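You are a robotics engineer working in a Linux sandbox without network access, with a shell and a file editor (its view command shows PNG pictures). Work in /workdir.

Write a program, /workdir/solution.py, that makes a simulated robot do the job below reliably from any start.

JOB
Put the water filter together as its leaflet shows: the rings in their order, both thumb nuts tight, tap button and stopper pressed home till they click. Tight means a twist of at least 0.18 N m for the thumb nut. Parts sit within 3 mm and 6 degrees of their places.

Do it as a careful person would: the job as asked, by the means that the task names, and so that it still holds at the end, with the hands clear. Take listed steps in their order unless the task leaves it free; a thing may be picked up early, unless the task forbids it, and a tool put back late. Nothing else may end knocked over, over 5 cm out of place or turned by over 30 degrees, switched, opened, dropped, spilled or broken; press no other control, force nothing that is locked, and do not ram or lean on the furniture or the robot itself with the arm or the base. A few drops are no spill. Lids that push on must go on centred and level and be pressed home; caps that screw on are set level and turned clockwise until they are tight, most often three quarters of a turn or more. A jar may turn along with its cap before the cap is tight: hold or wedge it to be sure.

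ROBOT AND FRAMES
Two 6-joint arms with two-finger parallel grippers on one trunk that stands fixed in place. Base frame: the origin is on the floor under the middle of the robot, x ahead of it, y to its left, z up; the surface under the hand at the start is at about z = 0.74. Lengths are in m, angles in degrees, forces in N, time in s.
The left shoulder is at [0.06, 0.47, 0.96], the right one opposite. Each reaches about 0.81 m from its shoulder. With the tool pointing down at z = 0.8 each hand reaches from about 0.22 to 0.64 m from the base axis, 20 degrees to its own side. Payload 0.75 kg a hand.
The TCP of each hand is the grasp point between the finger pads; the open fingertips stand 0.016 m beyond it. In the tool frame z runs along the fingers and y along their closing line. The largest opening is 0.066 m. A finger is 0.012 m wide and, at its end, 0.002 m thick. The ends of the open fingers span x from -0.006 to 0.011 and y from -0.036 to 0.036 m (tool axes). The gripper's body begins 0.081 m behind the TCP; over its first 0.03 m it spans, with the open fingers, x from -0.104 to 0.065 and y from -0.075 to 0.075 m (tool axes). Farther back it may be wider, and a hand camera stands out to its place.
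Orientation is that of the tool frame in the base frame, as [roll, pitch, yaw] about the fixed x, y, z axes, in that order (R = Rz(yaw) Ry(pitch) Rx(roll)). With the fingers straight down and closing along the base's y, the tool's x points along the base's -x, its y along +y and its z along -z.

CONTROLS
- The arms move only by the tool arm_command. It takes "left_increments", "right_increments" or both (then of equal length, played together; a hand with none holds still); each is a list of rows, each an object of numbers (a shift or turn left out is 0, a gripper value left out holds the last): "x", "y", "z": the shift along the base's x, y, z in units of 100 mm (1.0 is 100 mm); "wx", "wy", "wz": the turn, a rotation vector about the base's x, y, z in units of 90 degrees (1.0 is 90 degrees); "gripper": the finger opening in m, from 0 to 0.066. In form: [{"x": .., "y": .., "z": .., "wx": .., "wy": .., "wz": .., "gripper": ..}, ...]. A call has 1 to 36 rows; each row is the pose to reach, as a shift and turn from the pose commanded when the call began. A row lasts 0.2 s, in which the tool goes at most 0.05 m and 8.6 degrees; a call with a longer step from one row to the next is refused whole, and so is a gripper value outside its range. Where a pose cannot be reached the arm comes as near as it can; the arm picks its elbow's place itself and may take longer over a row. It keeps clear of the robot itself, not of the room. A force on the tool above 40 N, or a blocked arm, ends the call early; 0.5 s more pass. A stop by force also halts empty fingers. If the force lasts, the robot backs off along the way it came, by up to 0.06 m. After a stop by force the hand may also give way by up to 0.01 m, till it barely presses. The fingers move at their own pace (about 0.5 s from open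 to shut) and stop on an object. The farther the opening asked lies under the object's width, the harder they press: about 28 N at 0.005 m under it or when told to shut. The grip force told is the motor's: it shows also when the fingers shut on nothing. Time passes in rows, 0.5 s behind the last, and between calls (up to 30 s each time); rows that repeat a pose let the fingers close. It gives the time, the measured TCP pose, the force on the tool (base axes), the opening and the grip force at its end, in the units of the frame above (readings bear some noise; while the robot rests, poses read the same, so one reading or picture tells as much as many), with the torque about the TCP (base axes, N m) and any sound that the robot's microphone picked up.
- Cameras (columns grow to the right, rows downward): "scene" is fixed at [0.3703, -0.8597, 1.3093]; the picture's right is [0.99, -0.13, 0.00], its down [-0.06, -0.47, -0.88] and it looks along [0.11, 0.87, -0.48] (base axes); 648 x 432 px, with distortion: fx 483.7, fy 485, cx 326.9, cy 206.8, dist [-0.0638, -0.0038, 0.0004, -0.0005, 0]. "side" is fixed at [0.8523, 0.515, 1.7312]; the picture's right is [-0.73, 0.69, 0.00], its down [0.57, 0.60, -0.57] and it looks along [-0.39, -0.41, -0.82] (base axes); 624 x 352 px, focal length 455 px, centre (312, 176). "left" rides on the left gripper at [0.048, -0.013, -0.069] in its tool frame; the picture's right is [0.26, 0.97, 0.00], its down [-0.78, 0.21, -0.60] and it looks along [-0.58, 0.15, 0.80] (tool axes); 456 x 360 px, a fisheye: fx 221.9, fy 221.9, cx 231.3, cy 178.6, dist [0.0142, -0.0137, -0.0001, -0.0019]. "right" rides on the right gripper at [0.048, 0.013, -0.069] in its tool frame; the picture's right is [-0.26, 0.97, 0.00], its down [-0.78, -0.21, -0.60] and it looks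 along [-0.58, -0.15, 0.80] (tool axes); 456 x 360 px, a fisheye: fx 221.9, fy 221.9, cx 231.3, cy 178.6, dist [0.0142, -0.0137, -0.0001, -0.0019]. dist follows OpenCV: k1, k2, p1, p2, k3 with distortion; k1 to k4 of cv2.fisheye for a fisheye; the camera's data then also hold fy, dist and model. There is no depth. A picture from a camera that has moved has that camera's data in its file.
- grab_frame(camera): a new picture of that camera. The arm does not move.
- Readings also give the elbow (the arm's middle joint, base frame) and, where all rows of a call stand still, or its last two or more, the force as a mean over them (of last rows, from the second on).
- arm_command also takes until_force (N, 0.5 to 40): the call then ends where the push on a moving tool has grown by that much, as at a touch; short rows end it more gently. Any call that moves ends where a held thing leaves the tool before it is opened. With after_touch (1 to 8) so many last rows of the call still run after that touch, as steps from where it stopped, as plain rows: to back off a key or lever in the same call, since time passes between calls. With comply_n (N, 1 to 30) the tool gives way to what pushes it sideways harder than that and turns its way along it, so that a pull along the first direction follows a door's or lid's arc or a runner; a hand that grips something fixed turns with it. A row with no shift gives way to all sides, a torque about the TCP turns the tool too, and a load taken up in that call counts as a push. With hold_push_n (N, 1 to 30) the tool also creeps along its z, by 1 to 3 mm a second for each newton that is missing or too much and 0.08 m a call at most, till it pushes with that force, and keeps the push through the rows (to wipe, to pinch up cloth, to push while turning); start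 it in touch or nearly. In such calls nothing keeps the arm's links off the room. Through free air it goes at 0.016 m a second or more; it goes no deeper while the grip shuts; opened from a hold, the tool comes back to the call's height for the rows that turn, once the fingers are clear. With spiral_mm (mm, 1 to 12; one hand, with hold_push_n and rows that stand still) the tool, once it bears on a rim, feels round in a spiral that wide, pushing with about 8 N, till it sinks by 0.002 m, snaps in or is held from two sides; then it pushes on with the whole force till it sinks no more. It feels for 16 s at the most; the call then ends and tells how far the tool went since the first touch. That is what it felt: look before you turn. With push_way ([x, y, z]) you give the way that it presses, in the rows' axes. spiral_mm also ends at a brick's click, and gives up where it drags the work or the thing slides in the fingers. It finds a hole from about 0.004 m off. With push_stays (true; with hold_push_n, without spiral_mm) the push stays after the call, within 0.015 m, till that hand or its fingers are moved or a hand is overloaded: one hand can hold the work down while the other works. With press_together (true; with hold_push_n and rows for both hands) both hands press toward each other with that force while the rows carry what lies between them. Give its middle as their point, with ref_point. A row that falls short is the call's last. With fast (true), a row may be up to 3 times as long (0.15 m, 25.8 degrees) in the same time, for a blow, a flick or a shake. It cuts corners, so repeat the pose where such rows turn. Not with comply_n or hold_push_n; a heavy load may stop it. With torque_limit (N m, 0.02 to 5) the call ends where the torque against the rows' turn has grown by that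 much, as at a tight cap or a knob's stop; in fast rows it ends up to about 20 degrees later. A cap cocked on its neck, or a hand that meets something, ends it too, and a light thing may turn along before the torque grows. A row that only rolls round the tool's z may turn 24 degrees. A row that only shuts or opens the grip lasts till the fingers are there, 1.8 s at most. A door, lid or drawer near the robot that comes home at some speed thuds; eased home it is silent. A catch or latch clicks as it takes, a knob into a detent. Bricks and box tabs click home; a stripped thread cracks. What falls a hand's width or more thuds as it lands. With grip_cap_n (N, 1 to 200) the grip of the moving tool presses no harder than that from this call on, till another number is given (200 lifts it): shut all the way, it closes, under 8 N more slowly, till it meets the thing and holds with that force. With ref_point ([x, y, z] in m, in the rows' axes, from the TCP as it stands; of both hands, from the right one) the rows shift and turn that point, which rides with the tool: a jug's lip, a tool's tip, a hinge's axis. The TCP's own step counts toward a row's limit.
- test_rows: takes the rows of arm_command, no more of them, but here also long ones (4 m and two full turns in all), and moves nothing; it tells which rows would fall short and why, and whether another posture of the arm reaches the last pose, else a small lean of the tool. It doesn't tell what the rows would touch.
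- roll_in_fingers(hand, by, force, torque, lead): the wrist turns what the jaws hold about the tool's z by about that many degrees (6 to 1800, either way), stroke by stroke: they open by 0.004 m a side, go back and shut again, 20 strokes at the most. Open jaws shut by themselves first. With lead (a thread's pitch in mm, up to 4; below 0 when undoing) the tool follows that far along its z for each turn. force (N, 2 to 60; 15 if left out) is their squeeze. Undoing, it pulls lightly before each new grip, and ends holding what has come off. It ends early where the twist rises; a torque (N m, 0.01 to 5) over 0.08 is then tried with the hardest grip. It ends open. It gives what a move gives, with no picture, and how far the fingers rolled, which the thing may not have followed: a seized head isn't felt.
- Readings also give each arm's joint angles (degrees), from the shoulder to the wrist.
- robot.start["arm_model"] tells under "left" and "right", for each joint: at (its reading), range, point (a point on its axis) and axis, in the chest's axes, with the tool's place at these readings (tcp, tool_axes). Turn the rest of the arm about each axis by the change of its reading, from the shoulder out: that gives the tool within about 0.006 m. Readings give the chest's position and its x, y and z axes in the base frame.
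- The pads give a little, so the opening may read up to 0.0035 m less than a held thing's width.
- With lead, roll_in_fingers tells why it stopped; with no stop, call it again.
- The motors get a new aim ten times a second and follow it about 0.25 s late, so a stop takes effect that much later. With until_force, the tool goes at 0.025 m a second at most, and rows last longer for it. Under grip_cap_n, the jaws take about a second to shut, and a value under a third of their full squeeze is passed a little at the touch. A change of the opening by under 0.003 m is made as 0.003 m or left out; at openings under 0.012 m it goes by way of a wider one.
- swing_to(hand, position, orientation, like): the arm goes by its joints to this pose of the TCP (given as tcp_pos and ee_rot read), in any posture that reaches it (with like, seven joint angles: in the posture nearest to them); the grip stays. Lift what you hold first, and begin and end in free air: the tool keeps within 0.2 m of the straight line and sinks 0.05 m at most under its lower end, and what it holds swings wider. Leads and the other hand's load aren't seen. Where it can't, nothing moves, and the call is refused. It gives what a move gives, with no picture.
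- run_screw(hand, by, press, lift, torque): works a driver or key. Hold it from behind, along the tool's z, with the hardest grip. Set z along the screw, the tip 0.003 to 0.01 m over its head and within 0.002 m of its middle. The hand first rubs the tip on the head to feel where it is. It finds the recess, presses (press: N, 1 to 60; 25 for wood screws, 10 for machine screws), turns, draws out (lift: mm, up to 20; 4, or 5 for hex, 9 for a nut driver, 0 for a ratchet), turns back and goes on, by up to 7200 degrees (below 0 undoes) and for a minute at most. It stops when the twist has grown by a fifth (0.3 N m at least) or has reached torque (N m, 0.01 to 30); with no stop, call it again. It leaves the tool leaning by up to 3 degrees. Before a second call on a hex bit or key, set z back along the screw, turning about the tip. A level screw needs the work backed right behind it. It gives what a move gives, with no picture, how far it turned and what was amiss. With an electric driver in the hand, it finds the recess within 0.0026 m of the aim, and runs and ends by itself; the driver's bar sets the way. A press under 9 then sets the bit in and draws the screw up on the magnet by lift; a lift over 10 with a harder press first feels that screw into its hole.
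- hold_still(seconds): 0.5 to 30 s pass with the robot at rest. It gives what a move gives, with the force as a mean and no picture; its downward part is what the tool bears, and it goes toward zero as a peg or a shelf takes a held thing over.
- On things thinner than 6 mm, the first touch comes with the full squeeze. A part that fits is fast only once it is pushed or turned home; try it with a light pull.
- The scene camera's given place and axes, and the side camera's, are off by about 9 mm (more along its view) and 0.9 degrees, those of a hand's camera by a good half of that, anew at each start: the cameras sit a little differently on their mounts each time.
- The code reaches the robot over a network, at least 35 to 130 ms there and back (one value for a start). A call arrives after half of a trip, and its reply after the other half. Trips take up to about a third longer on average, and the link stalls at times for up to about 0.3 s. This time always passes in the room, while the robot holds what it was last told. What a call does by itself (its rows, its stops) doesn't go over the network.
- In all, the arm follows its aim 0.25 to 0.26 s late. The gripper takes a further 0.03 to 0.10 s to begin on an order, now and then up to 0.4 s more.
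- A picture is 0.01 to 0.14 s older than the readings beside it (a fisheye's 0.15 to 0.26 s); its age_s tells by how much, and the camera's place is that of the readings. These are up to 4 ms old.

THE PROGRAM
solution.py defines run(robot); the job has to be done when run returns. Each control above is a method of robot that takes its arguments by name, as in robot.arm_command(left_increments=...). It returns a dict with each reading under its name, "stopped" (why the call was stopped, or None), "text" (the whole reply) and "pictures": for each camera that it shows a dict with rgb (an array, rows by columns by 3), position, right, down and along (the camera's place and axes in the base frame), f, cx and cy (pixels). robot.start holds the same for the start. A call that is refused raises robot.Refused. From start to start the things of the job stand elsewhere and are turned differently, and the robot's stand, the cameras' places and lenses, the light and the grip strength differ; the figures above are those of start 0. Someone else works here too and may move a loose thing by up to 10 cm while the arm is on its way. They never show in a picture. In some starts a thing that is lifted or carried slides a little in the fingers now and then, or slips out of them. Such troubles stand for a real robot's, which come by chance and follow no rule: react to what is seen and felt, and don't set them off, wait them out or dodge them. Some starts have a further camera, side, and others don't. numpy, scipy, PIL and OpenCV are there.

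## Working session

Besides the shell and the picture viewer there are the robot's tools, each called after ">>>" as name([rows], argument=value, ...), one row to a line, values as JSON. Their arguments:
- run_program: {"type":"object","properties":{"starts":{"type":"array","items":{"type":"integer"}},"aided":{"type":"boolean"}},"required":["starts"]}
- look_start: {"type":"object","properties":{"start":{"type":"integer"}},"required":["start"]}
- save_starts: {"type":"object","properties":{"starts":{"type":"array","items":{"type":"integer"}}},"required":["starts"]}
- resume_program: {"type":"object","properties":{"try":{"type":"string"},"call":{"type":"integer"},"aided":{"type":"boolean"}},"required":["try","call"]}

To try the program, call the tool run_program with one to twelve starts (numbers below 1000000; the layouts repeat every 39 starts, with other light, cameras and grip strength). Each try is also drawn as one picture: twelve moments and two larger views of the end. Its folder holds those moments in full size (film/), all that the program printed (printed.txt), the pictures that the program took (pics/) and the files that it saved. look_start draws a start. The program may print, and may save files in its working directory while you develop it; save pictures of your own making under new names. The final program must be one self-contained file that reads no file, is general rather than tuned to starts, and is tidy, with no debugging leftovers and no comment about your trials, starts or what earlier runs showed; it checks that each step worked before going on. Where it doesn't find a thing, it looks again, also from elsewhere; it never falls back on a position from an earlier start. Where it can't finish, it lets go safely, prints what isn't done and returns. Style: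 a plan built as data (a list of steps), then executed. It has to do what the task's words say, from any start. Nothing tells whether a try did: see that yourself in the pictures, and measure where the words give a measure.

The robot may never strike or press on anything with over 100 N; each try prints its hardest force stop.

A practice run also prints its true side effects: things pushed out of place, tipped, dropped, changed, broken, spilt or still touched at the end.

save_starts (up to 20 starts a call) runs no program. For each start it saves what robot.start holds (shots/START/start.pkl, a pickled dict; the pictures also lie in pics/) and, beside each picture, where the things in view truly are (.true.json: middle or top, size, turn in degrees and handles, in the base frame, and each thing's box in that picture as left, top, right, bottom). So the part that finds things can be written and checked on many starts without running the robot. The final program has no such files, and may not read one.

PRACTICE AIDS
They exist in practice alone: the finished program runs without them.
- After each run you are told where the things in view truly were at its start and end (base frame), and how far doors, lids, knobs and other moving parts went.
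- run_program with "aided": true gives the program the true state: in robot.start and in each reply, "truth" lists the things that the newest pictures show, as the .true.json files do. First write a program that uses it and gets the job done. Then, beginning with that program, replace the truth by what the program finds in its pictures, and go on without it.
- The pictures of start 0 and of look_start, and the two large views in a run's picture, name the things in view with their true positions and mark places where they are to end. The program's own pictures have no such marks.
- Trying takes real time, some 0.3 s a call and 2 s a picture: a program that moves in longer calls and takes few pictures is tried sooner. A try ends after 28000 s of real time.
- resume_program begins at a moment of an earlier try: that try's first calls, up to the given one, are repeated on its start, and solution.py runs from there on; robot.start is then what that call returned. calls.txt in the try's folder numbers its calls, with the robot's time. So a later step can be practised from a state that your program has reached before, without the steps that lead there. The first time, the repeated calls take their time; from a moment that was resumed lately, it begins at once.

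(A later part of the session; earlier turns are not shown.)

```bash
cd /workdir && cut -c1-170 runs/037_start0/out.txt | head -330
```

```text
survey [1 0s] 
  search [70 179s] base tap button rubber seat mineral ring carbon ring sand ring ceramic candle thumb nut upper tank tank lid filler stopper
prepare [70 179s] 
fit [70 179s] fit the tap button 0
  search [70 179s] 
  rec 0.5789 tap button[342.5, 307.6, 761.2]t0
  =inspect tap button[342.5, 307.6, 761.2]t0 from tap button[342.0, 307.3, 761.0]t0  
  =plan_move left lean18 c0.3 ->FINAL  
  pick [76 222s] tap button[342.5, 307.6, 761.2]t0 left lean18 c0.3 ->FINAL
    =close_in -0.0002048 aside[-0.2  0.2] 
    =see_in_hand  [ 2.8 -0.2 10.9] ax[25.5  1.2] a0.63 op26.4 
  =see_in_hand  [ 3.8 -0.4 10.2] ax[21.2  4.1] a0.63 op26.4 
  =base_stands  True a0.52 
  line_up [96 254s] left fit the tap button 0
    =close_in 0.000694 aside[-0.5  1.3] 
    =see_in_hand  [ 3.   0.2 11.4] ax[22.5 -0. ] a0.64 op26.4 
    =close_in 0.0008689 aside[ 0.3 -0.3] 
    =see_in_hand  [ 2.5  0.5 12.6] ax[19.  -2.8] a0.64 op26.4 
    =close_in -0.0001749 aside[0.1 1. ] 
    =see_in_hand  [ 2.3  0.6 13. ] ax[18.4 -2.9] a0.65 op26.4 
    =close_in 0.0003167 aside[-0.4 -0.5] 
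    =see_in_hand  [ 2.2  0.6 13.1] ax[18.9 -2.2] a0.61 op26.4 
  =lower 0.0003854  
  =check  1 miss[-0.3 -0.2  0. ] a0.62  
press [146 307s] press the tap button 0
  =close_in -0.0002353 aside[-0.8  0.5] 
  =lower 0.007386  
  !! 162 snap None
fit [165 335s] fit a rubber seat 39
  search [165 335s] 
  rec 0.8877 rubber seat[272.9, -223.6, 756.5]t0
  =inspect rubber seat[272.9, -223.6, 756.5]t0 from rubber seat[272.6, -223.9, 756.5]t0 true[-1.9, 0.6, -0.5]t0 
  =plan_move right lean30 c2.4 ->FINAL  
  pick [170 349s] rubber seat[272.9, -223.6, 756.5]t0 right lean30 c2.4 ->FINAL
    =close_in 0.0001595 aside[0.1 0.3] 
    =see_in_hand  [ 4.5  0.1 14.7] ax[-29.8  -0.9] a0.82 op53.2 
  =see_in_hand  [ 4.8  0.1 14.5] ax[-30.   -0.8] a0.89 op53.2 
  =base_stands  True a0.61 
  line_up [188 377s] right fit a rubber seat 39
    =close_in 0.0004342 aside[-0.7  0.6] 
    =see_in_hand  [ 4.8  0.1 14.5] ax[-29.9  -0.8] a0.88 op53.2 
    =close_in -0.0007782 aside[-1.6  0.6] 
    =see_in_hand  [ 4.8  0.1 14.5] ax[-29.9  -0.8] a0.90 op53.2 
    =close_in 0.003405 aside[0.  0.7] 
    =see_in_hand  [ 4.8  0.1 14.5] ax[-29.9  -0.8] a0.91 op53.2 
  =lower 0.001381  
  =check  1 miss[ 0.1 -0.   0. ] a0.91 true[-0.6, -0.1, -1.2]t0 
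fit [236 438s] fit a rubber seat -39
  search [236 438s] 
  rec 0.8171 rubber seat[261.0, 378.5, 756.7]t0
  =inspect rubber seat[261.0, 378.5, 756.7]t0 from rubber seat[260.6, 378.0, 756.5]t0 true[1.0, 0.5, -0.7]t0 
  =plan_move left lean0 c1.5 ->FINAL  
  pick [241 453s] rubber seat[261.0, 378.5, 756.7]t0 left lean0 c1.5 ->FINAL
    =close_in 0.0009585 aside[-0.2  0.2] 
    =see_in_hand  [ 2.9  0.5 15.3] ax[-0.1 -0.7] a0.85 op52.8 
  =see_in_hand  [ 2.9  0.5 15.3] ax[ 0.2 -0.7] a0.85 op52.8 
  =base_stands  True a0.37 
  line_up [267 487s] left fit a rubber seat -39
    =close_in 0.0003722 aside[-0.5  0.3] 
    =see_in_hand  [ 2.9  0.5 15.4] ax[ 0.2 -0.7] a0.80 op52.8 
  =lower -5.705e-05  
  =check  1 miss[-0.3  0.5  0. ] a0.85 true[-0.7, -0.5, -1.2]t0 
fit [291 521s] fit a mineral ring 39
  search [291 521s] 
  rec 0.8891 mineral ring[455.1, -323.3, 760.7]t0
  =inspect mineral ring[455.1, -323.3, 760.7]t0 from mineral ring[454.5, -323.1, 761.0]t0 true[-2.1, 0.3, 0.3]t0 
  =plan_move right lean36 c1.3 ->FINAL  
  pick [296 536s] mineral ring[455.1, -323.3, 760.7]t0 right lean36 c1.3 ->FINAL
    =close_in 0.0003242 aside[-0.4  0.9] 
    =see_in_hand  [ 3.4  0.2 12.3] ax[-35.3   0.2] a0.78 op38.9 
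  =see_in_hand  [ 3.6  0.1 12.3] ax[-35.3   0.2] a0.85 op38.9 
  =base_stands  True a0.72 
  line_up [314 565s] right fit a mineral ring 39
    =close_in -0.001386 aside[-0.8 -0.1] 
    =see_in_hand  [ 3.6  0.1 12.3] ax[-35.3   0.2] a0.88 op38.9 
    =close_in 0.0006864 aside[-0.1  0.1] 
    =see_in_hand  [ 3.6  0.1 12.3] ax[-35.3   0.2] a0.89 op38.9 
  =lower 0.0005275  
  =check  1 miss[-0.5  0.2  0. ] a0.91 true[-1.0, -0.3, -0.7]t0 
fit [347 608s] fit a mineral ring -39
  search [347 608s] 
  rec 0.3067 mineral ring[239.2, 287.6, 768.3]t64
  =inspect  from mineral ring[234.6, 286.3, 759.5]t38 true[-31.6, -39.3, -10.5]t0 
  XX fit Trouble the mineral ring is no longer where it was
recover [352 623s] 
find_base_again [355 628s] 
  =measure_base  True [436.7  94.8] 177.6 a0.61 
fit [369 674s] fit a mineral ring -39
  search [369 674s] 
  rec 0.7245 mineral ring[202.5, 245.9, 749.3]t0
  =inspect mineral ring[202.5, 245.9, 749.3]t0 from mineral ring[202.2, 246.0, 749.1]t0 true[0.5, 1.1, -0.3]t0 
  =plan_move left lean24 c0.3 ->FINAL  
  pick [380 703s] mineral ring[202.5, 245.9, 749.3]t0 left lean24 c0.3 ->FINAL
    =close_in -5.574e-05 aside[ 0.8 -1.3] 
    =see_in_hand  [ 3.6  0.2 12.5] ax[21.   1.8] a0.79 op39.3 
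  =see_in_hand  [ 2.9  0.2 13.3] ax[25.9  2.1] a0.67 op39.1 
  =base_stands  True a0.57 
  line_up [400 733s] left fit a mineral ring -39
    =close_in -0.000219 aside[0.9 0.9] 
    =see_in_hand  [ 3.   0.2 13.4] ax[24.6  2.1] a0.79 op39.1 
    =close_in 0.0003501 aside[0.3 0.2] 
    =see_in_hand  [ 3.   0.2 13.4] ax[24.   2.5] a0.75 op39.1 
  =lower 0.001142  
  =check  1 miss[0.4 0.1 0. ] a0.88 true[0.2, 0.1, -0.3]t0 
fit [439 785s] fit a carbon ring 39
  search [439 785s] 
  rec 0.8125 carbon ring[225.7, -136.5, 761.1]t0
  =inspect carbon ring[225.7, -136.5, 761.1]t0 from carbon ring[225.4, -136.8, 761.1]t0 true[-1.7, 0.5, -0.1]t0 
  =plan_move right lean30 c0.5 ->FINAL  
  pick [444 801s] carbon ring[225.7, -136.5, 761.1]t0 right lean30 c0.5 ->FINAL
    =close_in 0.0004146 aside[0.4 0.5] 
    =see_in_hand  [ 3.   0.4 12.3] ax[29.1 -3.3] a0.75 op39.1 
  =see_in_hand  [ 2.8  0.4 12.4] ax[28.8 -3.4] a0.71 op39.1 
  =base_stands  True a0.64 
  line_up [460 826s] right fit a carbon ring 39
    =close_in 0.000663 aside[ 0.3 -0. ] 
    =see_in_hand  [ 2.8  0.5 12.2] ax[30.3 -2.8] a0.70 op39.1 
  =lower 0.0009383  
  =check  1 miss[ 0.5 -0.1  0. ] a0.81 true[-0.6, 0.2, -0.3]t0 
fit [478 848s] fit a carbon ring -39
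  search [478 848s] 
  rec 0.7537 carbon ring[442.4, 241.4, 761.2]t0
  =inspect carbon ring[442.4, 241.4, 761.2]t0 from carbon ring[442.2, 241.0, 760.9]t0 true[0.6, -0.4, -0.2]t0 
  =plan_move left lean0 c1.0 ->FINAL  
  pick [484 869s] carbon ring[442.4, 241.4, 761.2]t0 left lean0 c1.0 ->FINAL
    =close_in -0.0002014 aside[ 0.2 -0. ] 
    =see_in_hand  [ 3.1  0.4 10.2] ax[ 0.4 -0.7] a0.67 op39.0 
  =see_in_hand  [ 3.2  0.4 10. ] ax[ 0.4 -0.6] a0.72 op39.0 
  =base_stands  True a0.54 
  line_up [502 894s] left fit a carbon ring -39
    =close_in 5.252e-05 aside[-0.3  0.2] 
    =see_in_hand  [ 3.1  0.4 10. ] ax[ 0.3 -0.8] a0.74 op39.0 
  =lower 0.00018  
  =check  1 miss[ 0.7 -0.2  0. ] a0.72 true[-1.1, -0.6, -0.3]t0 
fit [522 920s] fit a sand ring 39
  search [522 920s] 
  rec 0.862 sand ring[366.8, -39.6, 761.2]t0
  =inspect sand ring[366.8, -39.6, 761.2]t0 from sand ring[367.0, -39.9, 761.0]t0 true[-0.8, -0.4, -0.2]t0 
  =plan_move right lean36 c1.2 ->FINAL  
  pick [529 947s] sand ring[366.8, -39.6, 761.2]t0 right lean36 c1.2 ->FINAL
    =close_in 0.0007106 aside[0.8 0.4] 
    =see_in_hand  [ 3.8  0.1 12.7] ax[-36.2  -0.2] a0.85 op39.1 
  =see_in_hand  [ 4.1  0.2 12.6] ax[-36.4  -0.3] a0.91 op39.1 
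  =base_stands  True a0.66 
  line_up [547 984s] right fit a sand ring 39
    =close_in 7.58e-05 aside[ 0.4 -0.7] 
    =see_in_hand  [ 4.1  0.2 12.6] ax[-36.5  -0.2] a0.91 op39.1 
    =close_in 0.0009191 aside[-0.4  0.2] 
    =see_in_hand  [ 4.1  0.2 12.6] ax[-36.5  -0.2] a0.92 op39.1 
  =lower 0.0005358  
  =check  1 miss[0.1 0.6 0. ] a0.92 true[-0.2, 0.5, -0.3]t0 
fit [573 1015s] fit a sand ring -39
  search [573 1015s] 
  rec 0.722 sand ring[355.2, 396.5, 761.1]t0
  =inspect sand ring[355.2, 396.5, 761.1]t0 from sand ring[355.1, 395.9, 761.0]t0 true[0.8, -0.5, -0.1]t0 
  =plan_move left lean0 c0.7 ->FINAL  
  pick [578 1032s] sand ring[355.2, 396.5, 761.1]t0 left lean0 c0.7 ->FINAL
    =close_in 0.0002879 aside[0.7 0.2] 
    =see_in_hand  [ 3.8  0.5 10.6] ax[-0.5 -0.6] a0.86 op39.1 
  =see_in_hand  [ 3.9  0.4 10.3] ax[-0.3 -0.2] a0.87 op39.1 
  =base_stands  True a0.56 
  line_up [596 1058s] left fit a sand ring -39
    =close_in -0.0003125 aside[-0.  -0.1] 
    =see_in_hand  [ 4.   0.3 10.3] ax[-0.6 -0.3] a0.88 op39.1 
  =lower 0.0008473  
  =check  1 miss[-0.2  0.4  0. ] a0.83 true[-0.1, -0.2, -0.3]t0 
fit [613 1079s] fit a ceramic candle 39
  search [613 1079s] 
  rec 0.4386 ceramic candle[302.6, -109.1, 782.9]t0
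  =inspect  from ceramic candle[302.3, -109.1, 782.8]t0 true[-1.3, 0.1, 0.2]t0 
  XX fit Trouble the ceramic candle is no longer where it was
recover [619 1098s] 
find_base_again [622 1103s] 
  =measure_base  True [436.6  94.9] 177.7 a0.65 
fit [637 1154s] fit a ceramic candle 39
  search [637 1154s] 
  rec 0.4618 ceramic candle[302.1, -108.8, 782.8]t0
  =inspect  from ceramic candle[302.3, -108.9, 782.9]t0 true[-1.3, -0.1, 0.1]t0 
  XX fit Trouble the ceramic candle is no longer where it was
recover [649 1192s] 
find_base_again [652 1197s] 
  =measure_base  True [436.5  94.9] 177.6 a0.65 
fit [667 1248s] fit a ceramic candle 39
  search [667 1248s] 
  rec 0.458 ceramic candle[302.3, -108.9, 782.8]t0
  =inspect  from ceramic candle[302.1, -108.9, 782.9]t0 true[-1.1, -0.1, 0.1]t0 
  XX fit Trouble the ceramic candle is no longer where it was
recover [679 1286s] 
find_base_again [682 1290s] 
  =measure_base  True [436.7  95. ] 177.7 a0.64 
fit [697 1340s] fit a ceramic candle 39
  search [697 1340s] 
  rec 0.4822 ceramic candle[302.3, -108.9, 782.8]t0
  =inspect  from ceramic candle[302.5, -109.0, 782.8]t0 true[-1.5, -0.0, 0.2]t0 
  XX fit Trouble the ceramic candle is no longer where it was
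recover [711 1381s] 
find_base_again [714 1385s] 
  =measure_base  True [436.6  95. ] 177.6 a0.65 
fit [729 1436s] fit a ceramic candle 39
  search [729 1436s] 
  rec 0.511 ceramic candle[302.4, -108.9, 782.8]t0
  =inspect ceramic candle[302.4, -108.9, 782.8]t0 from ceramic candle[302.2, -109.0, 782.9]t0 true[-1.4, -0.1, 0.2]t0 
  =plan_move left lean24 c0.4 ->FINAL  
  pick [741 1475s] ceramic candle[302.4, -108.9, 782.8]t0 left lean24 c0.4 ->FINAL
    =close_in -0.002736 aside[-0.5  1.3] 
    =see_in_hand  [ 5.6  0.5 21.4] ax[-23.8  -0. ] a0.59 op53.4 
  =see_in_hand  [ 5.4  0.5 21.8] ax[-23.7   0.5] a0.55 op53.4 
  =base_stands  True a0.70 
  line_up [759 1508s] left fit a ceramic candle 39
    =close_in 0.0003823 aside[-0.1  0.4] 
    =see_in_hand  [ 5.5  0.5 21.7] ax[-23.8   0.4] a0.59 op53.4 
  =lower -0.001032  
  =check  1 miss[-0.1 -0.2  0. ] a0.67 true[-0.9, 0.2, -0.1]t0 
fit [777 1531s] fit a ceramic candle -39
  search [777 1531s] 
  rec 0.539 ceramic candle[234.1, 71.8, 782.8]t0
  =inspect ceramic candle[234.1, 71.8, 782.8]t0 from ceramic candle[234.1, 71.8, 782.9]t0 true[-1.1, 1.2, 0.2]t0 
  =plan_move left lean6 c0.2 ->FINAL  
  pick [782 1547s] ceramic candle[234.1, 71.8, 782.8]t0 left lean6 c0.2 ->FINAL
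    =close_in -0.0005127 aside[-1.1  0. ] 
    =see_in_hand  [ 3.6  0.6 24.8] ax[-7.1 -0.1] a0.61 op53.6 
  =see_in_hand  [ 3.5  0.5 24.6] ax[-7.1  0.1] a0.65 op53.6 
  =base_stands  True a0.62 
  line_up [800 1579s] left fit a ceramic candle -39
    =close_in -0.001824 aside[-0.4  0.4] 
    =see_in_hand  [ 3.6  0.5 24.6] ax[-7.3  0.1] a0.67 op53.6 
    =close_in -0.00131 aside[-0.   0.4] 
    =see_in_hand  [ 3.6  0.5 24.6] ax[-7.2  0.1] a0.65 op53.6 
  =lower 0.0006502  
  =check  1 miss[ 1.5 -0.   0. ] a0.60 true[-0.7, 0.0, -0.1]t1 
fit [834 1617s] fit a thumb nut 39
  search [834 1617s] 
  rec 0.7071 thumb nut[286.3, -334.5, 759.8]t0
  =inspect thumb nut[286.3, -334.5, 759.8]t0 from thumb nut[285.9, -334.9, 760.0]t0 true[-2.3, 0.5, 0.2]t0 
  =plan_move right lean42 c0.5 ->FINAL  
  pick [839 1630s] thumb nut[286.3, -334.5, 759.8]t0 right lean42 c0.5 ->FINAL
    =close_in 2.329e-05 aside[-0.   0.1] 
    =see_in_hand  [ 2.3  0.2 10.8] ax[39.1  1.5] a0.74 op26.8 
  =see_in_hand  [ 1.   0.2 15.3] ax[38.4  1.8] a0.70 op26.6 
  =base_stands  True a0.53 
  line_up [858 1657s] right fit a thumb nut 39
    =close_in 0.0008759 aside[ 0.6 -0.4] 
    =see_in_hand  [ 0.4 -0.1 16.4] ax[38.1  3.2] a0.73 op26.6 
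  =lower 0.001082  
  =check  1 miss[-0.1 -0.1  0. ] a0.77 true[-0.9, 0.0, 0.3]t0 
fit [875 1676s] fit a thumb nut -39
  search [875 1676s] 
  rec 0.7524 thumb nut[401.4, 515.6, 760.2]t0
  =inspect thumb nut[401.4, 515.6, 760.2]t0 from thumb nut[401.3, 515.2, 760.0]t0 true[1.6, -0.6, -0.2]t0 
  =plan_move left lean0 c0.6 ->FINAL  
  pick [881 1695s] thumb nut[401.4, 515.6, 760.2]t0 left lean0 c0.6 ->FINAL
    =close_in 0.0004544 aside[-0.5 -0.5] 
    =see_in_hand  [ 2.3  0.3 11.6] ax[1.4 1.6] a0.71 op28.5 
  =see_in_hand  [ 1.9  0.4 12.1] ax[2.3 0.5] a0.72 op28.5 
  =base_stands  True a0.49 
  line_up [900 1722s] left fit a thumb nut -39
    =close_in 0.0009265 aside[-0.7 -0.1] 
    =see_in_hand  [ 2.2  0.1 11.6] ax[1.9 1.9] a0.69 op28.5 
    =close_in 0.0006 aside[0.5 0.1] 
    =see_in_hand  [ 2.3 -0.  11.6] ax[1.8 2.6] a0.70 op28.5 
  =lower 0.001491  
  =check  1 miss[0.8 0.  0. ] a0.75 true[-1.0, 0.0, 0.3]t0 
tighten [926 1751s] tighten a thumb nut 39
  =plan_stroke left  240deg lean0 
  XX tighten LinAlgError SVD did not converge
Traceback (most recent call last):
  File "solution.py", line 2086, in run
    try: _run(robot)
         ~~~~^^^^^^^
  File "solution.py", line 2000, in run
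    trouble = insist(robot, worker, getattr(worker, to_do[0].action), to_do[0])
  File "solution.py", line 1986, in insist
    action(*arguments)
    ~~~~~~^^^^^^^^^^^^
  File "solution.py", line 2052, in g
    try: r=f(*a,**k)
           ~^^^^^^^^
  File "solution.py", line 1926, in tighten
    self.travel(arm, arm.calibration.angles(shifted(tools[0], 0.035 * UP)), gap)
    ~~~~~~~~~~~^^^^^^^^^^^^^^^^^^^^^^^^^^^^^^^^^^^^^^^^^^^^^^^^^^^^^^^^^^^^^^^^^
  File "solution.py", line 1496, in travel
    arm.follow(self.room.route(arm, posture, max(arm.opening, opening or 0)), opening)
               ~~~~~~~~~~~~~~~^^^^^^^^^^^^^^^^^^^^^^^^^^^^^^^^^^^^^^^^^^^^^^
  File "solution.py", line 927, in route
    path = joint_path(corners, 0.012, 4)
  File "solution.py", line 678, in joint_path
    swing = Rotation.from_matrix(tools[1:, :3, :3] @ np.swapaxes(tools[:-1, :3, :3], 1, 2)).magnitude().max()
            ~~~~~~~~~~~~~~~~~~~~^^^^^^^^^^^^^^^^^^^^^^^^^^^^^^^^^^^^^^^^^^^^^^^^^^^^^^^^^^^
  File "scipy/spatial/transform/_rotation.pyx", line 1159, in scipy.spatial.transform._rotation.Rotation.from_matrix
numpy.linalg.LinAlgError: SVD did not converge

turned [] cpu 128.16
```

```bash
cd /workdir && cut -c1-150 runs/037_start20/out.txt | grep -v -E "^  search|=plan_move|^  rec" | head -330
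```

```text
survey [1 0s] 
  =inspect mineral ring[306.3, 116.1, 761.3]t0 from mineral ring[306.2, 115.7, 761.0]t0 true[-0.3, 1.9, -0.3]t0 
  =inspect sand ring[338.7, 208.2, 761.1]t0 from sand ring[338.4, 208.3, 761.0]t0 true[-0.7, 1.8, -0.1]t0 
prepare [78 204s] 
fit [78 204s] fit the tap button 0
  =inspect tap button[485.8, 81.2, 761.0]t0 from tap button[485.9, 81.2, 761.1]t0  
  pick [84 242s] tap button[485.8, 81.2, 761.0]t0 left lean18 c2.1 ->FINAL
    =close_in -0.0002124 aside[0.9 1. ] 
    =see_in_hand  [ 4.   0.4 14.3] ax[-17.7   0.1] a0.71 op26.6 
  =see_in_hand  [ 4.5  0.3 13.9] ax[-17.  -0.] a0.73 op26.6 
  =base_stands  True a0.60 
  line_up [102 277s] left fit the tap button 0
    =close_in -0.0003884 aside[-0.2  1.1] 
    =see_in_hand  [ 4.6  0.2 14. ] ax[-17.5   0.1] a0.71 op26.6 
    =close_in 0.0002026 aside[-0.1 -0.1] 
    =see_in_hand  [ 4.6  0.3 13.9] ax[-17.5   0.1] a0.70 op26.6 
  =lower 0.0002413  
  =check  1 miss[-0.2 -0.1  0. ] a0.66  
press [125 301s] press the tap button 0
  =close_in 0.0002377 aside[-1.  -0.2] 
  !! 138 snap None
  =lower 0.006122  
fit [142 332s] fit a rubber seat 39
  =inspect rubber seat[321.4, -412.0, 756.2]t0 from rubber seat[320.5, -411.7, 756.5]t0 true[-0.4, 2.0, -0.2]t0 
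  pick [146 342s] rubber seat[321.4, -412.0, 756.2]t0 right lean24 c2.4 ->FINAL
    =close_in 0.000226 aside[-0.5  0.2] 
    =see_in_hand  [ 4.4  0.1 14.4] ax[-23.8   0.1] a0.84 op52.8 
  =see_in_hand  [ 4.7  0.2 13.9] ax[-24.   0.] a0.91 op52.8 
  =base_stands  True a0.45 
  line_up [167 372s] right fit a rubber seat 39
    =close_in 0.0009319 aside[-0.4  0.6] 
    =see_in_hand  [ 4.7  0.2 13.9] ax[-24.   0.] a0.90 op52.8 
    =close_in -0.000191 aside[-0.3  0.2] 
    =see_in_hand  [ 4.7  0.2 14. ] ax[-23.9  -0. ] a0.89 op52.8 
  =lower 0.0009349  
  =check  1 miss[-0.   0.3  0. ] a0.89 true[-1.0, 1.8, -1.0]t0 
fit [204 419s] fit a rubber seat -39
  =inspect rubber seat[352.2, -36.4, 756.5]t0 from rubber seat[352.2, -36.6, 756.5]t0 true[-0.2, 1.4, -0.5]t0 
  pick [209 436s] rubber seat[352.2, -36.4, 756.5]t0 left lean36 c2.0 ->FINAL
    =close_in -0.00047 aside[-0.1  0.3] 
    =see_in_hand  [ 4.7  0.4 14. ] ax[-35.8  -0.5] a0.94 op52.8 
  =see_in_hand  [ 4.9  0.3 13.8] ax[-35.8  -0.4] a0.93 op52.8 
  =base_stands  True a0.56 
  line_up [225 460s] left fit a rubber seat -39
    =close_in 0.0006142 aside[0.1 0.6] 
    =see_in_hand  [ 4.9  0.3 13.8] ax[-35.8  -0.5] a0.93 op52.8 
  =lower 0.0003263  
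  =check  1 miss[ 0.4 -0.3  0. ] a0.90 true[-0.3, 2.3, -1.0]t0 
fit [248 493s] fit a mineral ring 39
  =inspect mineral ring[369.8, -313.6, 761.0]t0 from mineral ring[369.8, -314.1, 761.1]t0 true[0.2, 1.6, 0.0]t0 
  pick [253 508s] mineral ring[369.8, -313.6, 761.0]t0 right lean30 c1.3 ->FINAL
    =close_in 0.0008794 aside[-0.6 -0.9] 
    =see_in_hand  [ 5.4  0.2 14.7] ax[-29.2  -0.2] a0.90 op38.8 
  =see_in_hand  [ 5.7  0.2 14.4] ax[-29.7   0.2] a0.89 op38.8 
  =base_stands  True a0.65 
  line_up [271 536s] right fit a mineral ring 39
    =close_in 0.0002915 aside[ 1.3 -0.8] 
    =see_in_hand  [ 5.7  0.2 14.4] ax[-29.6   0.1] a0.89 op38.8 
    =close_in -0.002416 aside[-0.4 -0.3] 
    =see_in_hand  [ 5.6  0.1 14.6] ax[-29.4   0.1] a0.90 op38.8 
  =lower 0.0001631  
  =check  1 miss[-0.4  0.1  0. ] a0.86 true[-0.7, 2.0, -0.5]t0 
fit [304 574s] fit a mineral ring -39
  =inspect mineral ring[306.2, 115.9, 761.4]t0 from mineral ring[306.3, 116.1, 761.3]t0 true[-0.2, 2.1, -0.4]t0 
  pick [309 591s] mineral ring[306.2, 115.9, 761.4]t0 right lean42 c1.1 ->FINAL
    =close_in 0.0007755 aside[-0.  -0.4] 
    =see_in_hand  [ 3.7  0.1 12.9] ax[-41.4   0.5] a0.89 op38.8 
  =see_in_hand  [ 4.   0.1 12.7] ax[-41.6   0.5] a0.92 op38.8 
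  =base_stands  True a0.68 
  line_up [327 624s] right fit a mineral ring -39
    =close_in 0.0004889 aside[-1.2  0.1] 
    =see_in_hand  [ 4.1  0.2 12.4] ax[-41.7   0.5] a0.89 op38.8 
    =close_in 0.0002597 aside[ 0.7 -1.1] 
    =see_in_hand  [ 4.1  0.2 12.5] ax[-41.7   0.5] a0.87 op38.8 
    =close_in 0.0001979 aside[-1.4  0.1] 
    =see_in_hand  [ 4.1  0.2 12.5] ax[-41.7   0.4] a0.88 op38.8 
    =close_in -0.000307 aside[ 1.  -0.6] 
    =see_in_hand  [ 4.1  0.2 12.5] ax[-41.6   0.4] a0.88 op38.8 
    =close_in -0.001426 aside[ 0.1 -1.2] 
    =see_in_hand  [ 4.1  0.2 12.5] ax[-41.7   0.4] a0.90 op38.8 
    =close_in 9.695e-05 aside[ 0.1 -0.1] 
    =see_in_hand  [ 4.1  0.2 12.5] ax[-41.6   0.4] a0.88 op38.8 
  =lower 0.0005907  
  =check  1 miss[-0.7 -0.   0. ] a0.87 true[-0.2, 2.1, -0.5]t0 
fit [401 704s] fit a carbon ring 39
  =inspect carbon ring[314.4, -112.8, 760.7]t0 from carbon ring[313.8, -112.8, 761.0]t0 true[-0.4, 1.8, 0.3]t0 
  pick [405 714s] carbon ring[314.4, -112.8, 760.7]t0 right lean30 c1.2 ->FINAL
    =close_in 6.052e-05 aside[0.5 0.4] 
    =see_in_hand  [ 4.1  0.1 12. ] ax[-29.7   0.2] a0.89 op39.1 
  =see_in_hand  [ 4.4  0.2 11.9] ax[-30.    0.2] a0.77 op38.8 
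  =base_stands  True a0.70 
  line_up [421 738s] right fit a carbon ring 39
    =close_in 0.0005462 aside[-0.1 -0.2] 
    =see_in_hand  [ 4.5  0.2 11.8] ax[-30.1   0.2] a0.74 op38.8 
  =lower 0.0002541  
  =check  1 miss[-0.1  0.6  0. ] a0.62 true[0.0, 1.5, -0.5]t0 
fit [440 761s] fit a carbon ring -39
  =inspect carbon ring[406.4, 270.4, 761.3]t0 from carbon ring[406.3, 270.3, 761.0]t0 true[-0.4, 1.6, -0.3]t0 
  pick [446 780s] carbon ring[406.4, 270.4, 761.3]t0 left lean42 c1.4 ->FINAL
    =close_in -0.0003217 aside[-0.6 -0.1] 
    =see_in_hand  [ 3.9  0.4 11.7] ax[-42.1  -0. ] a0.84 op39.1 
  =see_in_hand  [ 4.   0.3 11.7] ax[-41.9   0.1] a0.85 op39.1 
  =base_stands  True a0.55 
  line_up [466 810s] left fit a carbon ring -39
    =close_in -0.0007054 aside[0.3 0.7] 
    =see_in_hand  [ 4.3  0.3 11.4] ax[-42.2   0. ] a0.77 op39.1 
    =close_in -0.001404 aside[1.1 0.4] 
    =see_in_hand  [ 4.4  0.3 11.4] ax[-42.2   0.1] a0.78 op39.1 
    =close_in -0.0008787 aside[-0.2  0.1] 
    =see_in_hand  [ 4.4  0.3 11.3] ax[-42.2   0.1] a0.76 op39.1 
  =lower 1.879e-05  
  =check  1 miss[-0.  -0.4  0. ] a0.84 true[-0.8, 1.5, -0.5]t0 
fit [511 860s] fit a sand ring 39
  =inspect sand ring[322.3, -181.8, 760.9]t0 from sand ring[321.8, -181.7, 761.1]t0 true[-0.3, 1.8, 0.1]t0 
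  pick [516 876s] sand ring[322.3, -181.8, 760.9]t0 right lean30 c1.2 ->FINAL
    =close_in -0.001077 aside[-0.2 -2.5] 
    =see_in_hand  [ 3.7  0.1 11. ] ax[-29.3  -0.2] a0.91 op39.1 
  =see_in_hand  [ 4.3  0.2 10.5] ax[-30.   -0.2] a0.92 op38.8 
  =base_stands  True a0.62 
  line_up [535 903s] right fit a sand ring 39
    =close_in -0.002045 aside[-0.6  0.5] 
    =see_in_hand  [ 4.1  0.2 10.6] ax[-29.8  -0.2] a0.92 op38.8 
    =close_in 0.0005197 aside[-0.3 -0.2] 
    =see_in_hand  [ 4.2  0.2 10.5] ax[-29.9  -0.2] a0.91 op38.8 
  =lower -0.00041  
  =check  1 miss[0.3 0.5 0. ] a0.88 true[-0.4, 1.6, -0.5]t0 
fit [563 933s] fit a sand ring -39
  =inspect sand ring[338.4, 207.9, 761.1]t0 from sand ring[338.7, 208.2, 761.1]t0 true[-0.4, 2.1, -0.1]t0 
  pick [568 948s] sand ring[338.4, 207.9, 761.1]t0 left lean42 c1.5 ->FINAL
    =close_in 0.0005512 aside[-0.4  0.1] 
    =see_in_hand  [ 4.6  0.2 12.2] ax[-41.7   0. ] a0.89 op39.1 
  =see_in_hand  [ 4.8  0.3 12.2] ax[-41.5  -0. ] a0.92 op39.1 
  =base_stands  True a0.67 
  line_up [586 972s] left fit a sand ring -39
    =close_in -4.318e-06 aside[-0.3  0.4] 
    =see_in_hand  [ 4.8  0.3 12.2] ax[-41.5  -0.1] a0.92 op39.1 
  =lower -3.289e-05  
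  =check  1 miss[-0.1 -0.4  0. ] a0.88 true[-0.7, 2.5, -0.5]t0 
fit [606 995s] fit a ceramic candle 39
  =inspect  from ceramic candle[498.1, -488.5, 782.8]t0 true[-0.1, 1.5, 0.2]t0 
  XX fit Trouble the ceramic candle is no longer where it was
recover [611 1011s] 
find_base_again [614 1015s] 
  =measure_base  True [542.4 -41.1] -179.0 a0.61 
fit [627 1059s] fit a ceramic candle 39
  =inspect ceramic candle[498.3, -488.9, 782.8]t0 from ceramic candle[497.9, -488.7, 782.8]t0 true[-0.3, 1.9, 0.2]t0 
  pick [639 1093s] ceramic candle[498.3, -488.9, 782.8]t0 right lean30 c0.8 ->FINAL
    =close_in -0.0003619 aside[-1.3 -0.8] 
    =see_in_hand  [10.   0.4 21.7] ax[-30.   -0.1] a0.60 op52.8 
  =see_in_hand  [ 9.6 -0.2 20.7] ax[-33.   -1.5] a0.64 op52.8 
  =base_stands  True a0.69 
  line_up [656 1120s] right fit a ceramic candle 39
    =close_in -0.0008098 aside[ 0.1 -0.3] 
    =see_in_hand  [10.1  0.1 21.8] ax[-30.2   0. ] a0.60 op52.8 
    =close_in -0.001449 aside[ 1.3 -0.7] 
    =see_in_hand  [10.2  0.2 21.5] ax[-30.1   0.1] a0.65 op52.8 
    =close_in 4.833e-05 aside[-0.8 -0.4] 
    =see_in_hand  [10.1  0.2 21.7] ax[-30.1   0.1] a0.63 op52.8 
  =lower -0.0005799  
  =check  1 miss[-0.4  0.8  0. ] a0.68 true[0.3, 2.2, -0.4]t0 
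fit [694 1160s] fit a ceramic candle -39
  =inspect  from ceramic candle[448.5, 142.6, 782.9]t0 true[-77.5, 4.4, 0.1]t0 
  XX fit Trouble the ceramic candle is no longer where it was
recover [699 1178s] 
find_base_again [702 1182s] 
  =measure_base  True [542.3 -41.1] -179.0 a0.55 
fit [716 1230s] fit a ceramic candle -39
  =inspect ceramic candle[372.0, 145.0, 782.8]t0 from ceramic candle[372.0, 144.9, 783.1]t0 true[-1.0, 2.0, 0.2]t0 
  pick [728 1275s] ceramic candle[372.0, 145.0, 782.8]t0 left lean42 c1.0 ->FINAL
    =close_in 0.0008426 aside[ 1.5 -0.4] 
    =see_in_hand  [11.9  0.  20.5] ax[-40.7   0.2] a0.56 op53.2 
  =see_in_hand  [11.8  0.1 21.2] ax[-40.7   0.3] a0.72 op53.2 
  =base_stands  True a0.56 
  line_up [746 1304s] left fit a ceramic candle -39
    =close_in 0.0004255 aside[ 0.4 -0.2] 
    =see_in_hand  [11.8  0.1 21.1] ax[-40.7   0.4] a0.66 op53.2 
  =lower -0.0003173  
  =check  1 miss[ 1.2 -0.6  0. ] a0.69 true[-0.7, 1.8, -0.2]t0 
fit [763 1325s] fit a thumb nut 39
  =inspect thumb nut[374.0, -474.3, 759.8]t0 from thumb nut[373.8, -474.2, 760.0]t0 true[-0.0, 2.3, 0.2]t0 
  pick [768 1340s] thumb nut[374.0, -474.3, 759.8]t0 right lean30 c1.4 ->FINAL
    =close_in -3.591e-05 aside[-0.4 -1.6] 
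    =see_in_hand  [ 5.7  0.2 12.1] ax[-29.6   0.1] a0.79 op28.1 
  =see_in_hand  [ 6.2  0.2 11.4] ax[-29.2   0.3] a0.83 op28.1 
  =base_stands  True a0.54 
  line_up [787 1368s] right fit a thumb nut 39
    =close_in 0.0004962 aside[-0.4  0.1] 
    =see_in_hand  [ 6.5  0.3 10.9] ax[-29.4   0.4] a0.85 op28.1 
    =close_in 0.000144 aside[ 0.8 -0.6] 
    =see_in_hand  [ 6.2  0.2 11.3] ax[-29.2   0.3] a0.83 op28.1 
    =close_in 0.0009391 aside[-0.8 -0.3] 
    =see_in_hand  [ 6.5  0.3 11. ] ax[-29.5   0.2] a0.82 op28.1 
    =close_in 0.0004173 aside[-0.  -0.4] 
    =see_in_hand  [ 6.3  0.2 11.3] ax[-29.3   0.2] a0.83 op28.1 
  =lower 0.001089  
  =check  1 miss[0.2 0.3 0. ] a0.81 true[-0.2, 1.9, 0.2]t0 
fit [830 1411s] fit a thumb nut -39
  =inspect thumb nut[377.3, 382.3, 760.2]t0 from thumb nut[377.0, 382.5, 760.0]t0 true[-1.3, 1.7, -0.2]t0 
  pick [835 1425s] thumb nut[377.3, 382.3, 760.2]t0 left lean42 c1.7 ->FINAL
    =close_in -0.001065 aside[0.8 1. ] 
    =see_in_hand  [ 2.7  0.3 12.4] ax[-41.4   0.3] a0.81 op27.7 
  =see_in_hand  [ 3.2  0.1 11.7] ax[-40.6   0.3] a0.80 op27.7 
  =base_stands  True a0.52 
  line_up [854 1452s] left fit a thumb nut -39
    =close_in -0.002165 aside[-0.3  0.7] 
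    =see_in_hand  [ 3.   0.1 12. ] ax[-40.5   0.3] a0.78 op27.7 
  =lower 0.0006136  
  =check  1 miss[0.2 0.4 0. ] a0.84 true[-0.7, 1.8, 0.2]t0 
tighten [871 1469s] tighten a thumb nut 39
  =plan_stroke right  128deg lean42 
  =base_stands  True a0.44 
  =close_in 0.0008254 aside[-0.2 -0.4] 
  !! 928 None stopped in row 14 (right hand): the held thing left the tool; the commanded pose is now the measured one
  XX tighten Trouble the thumb nut does not turn tight
recover [933 1614s] 
find_base_again [936 1618s] 
  =measure_base  False [542.3 -41.1] -179.0 a0.13 
  =measure_base  True [544.  -67.6] 163.6 a0.42 
  =measure_base  True [544.1 -67.7] 163.7 a0.52 
tighten [1014 1809s] tighten a thumb nut 39
  =plan_stroke right  128deg lean24 
  XX tighten LinAlgError SVD did not converge
Traceback (most recent call last):
  File "solution.py", line 2086, in run
    try: _run(robot)
         ~~~~^^^^^^^
  File "solution.py", line 2000, in run
    trouble = insist(robot, worker, getattr(worker, to_do[0].action), to_do[0])
  File "solution.py", line 1986, in insist
    action(*arguments)
    ~~~~~~^^^^^^^^^^^^
  File "solution.py", line 2052, in g
    try: r=f(*a,**k)
           ~^^^^^^^^
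  File "solution.py", line 1926, in tighten
    self.travel(arm, arm.calibration.angles(shifted(tools[0], 0.035 * UP)), gap)
    ~~~~~~~~~~~^^^^^^^^^^^^^^^^^^^^^^^^^^^^^^^^^^^^^^^^^^^^^^^^^^^^^^^^^^^^^^^^^
  File "solution.py", line 1496, in travel
    arm.follow(self.room.route(arm, posture, max(arm.opening, opening or 0)), opening)
               ~~~~~~~~~~~~~~~^^^^^^^^^^^^^^^^^^^^^^^^^^^^^^^^^^^^^^^^^^^^^^
  File "solution.py", line 927, in route
    path = joint_path(corners, 0.012, 4)
  File "solution.py", line 678, in joint_path
    swing = Rotation.from_matrix(tools[1:, :3, :3] @ np.swapaxes(tools[:-1, :3, :3], 1, 2)).magnitude().max()
            ~~~~~~~~~~~~~~~~~~~~^^^^^^^^^^^^^^^^^^^^^^^^^^^^^^^^^^^^^^^^^^^^^^^^^^^^^^^^^^^
  File "scipy/spatial/transform/_rotation.pyx", line 1159, in scipy.spatial.transform._rotation.Rotation.from_matrix
numpy.linalg.LinAlgError: SVD did not converge

turned [1228] cpu 120.87
```

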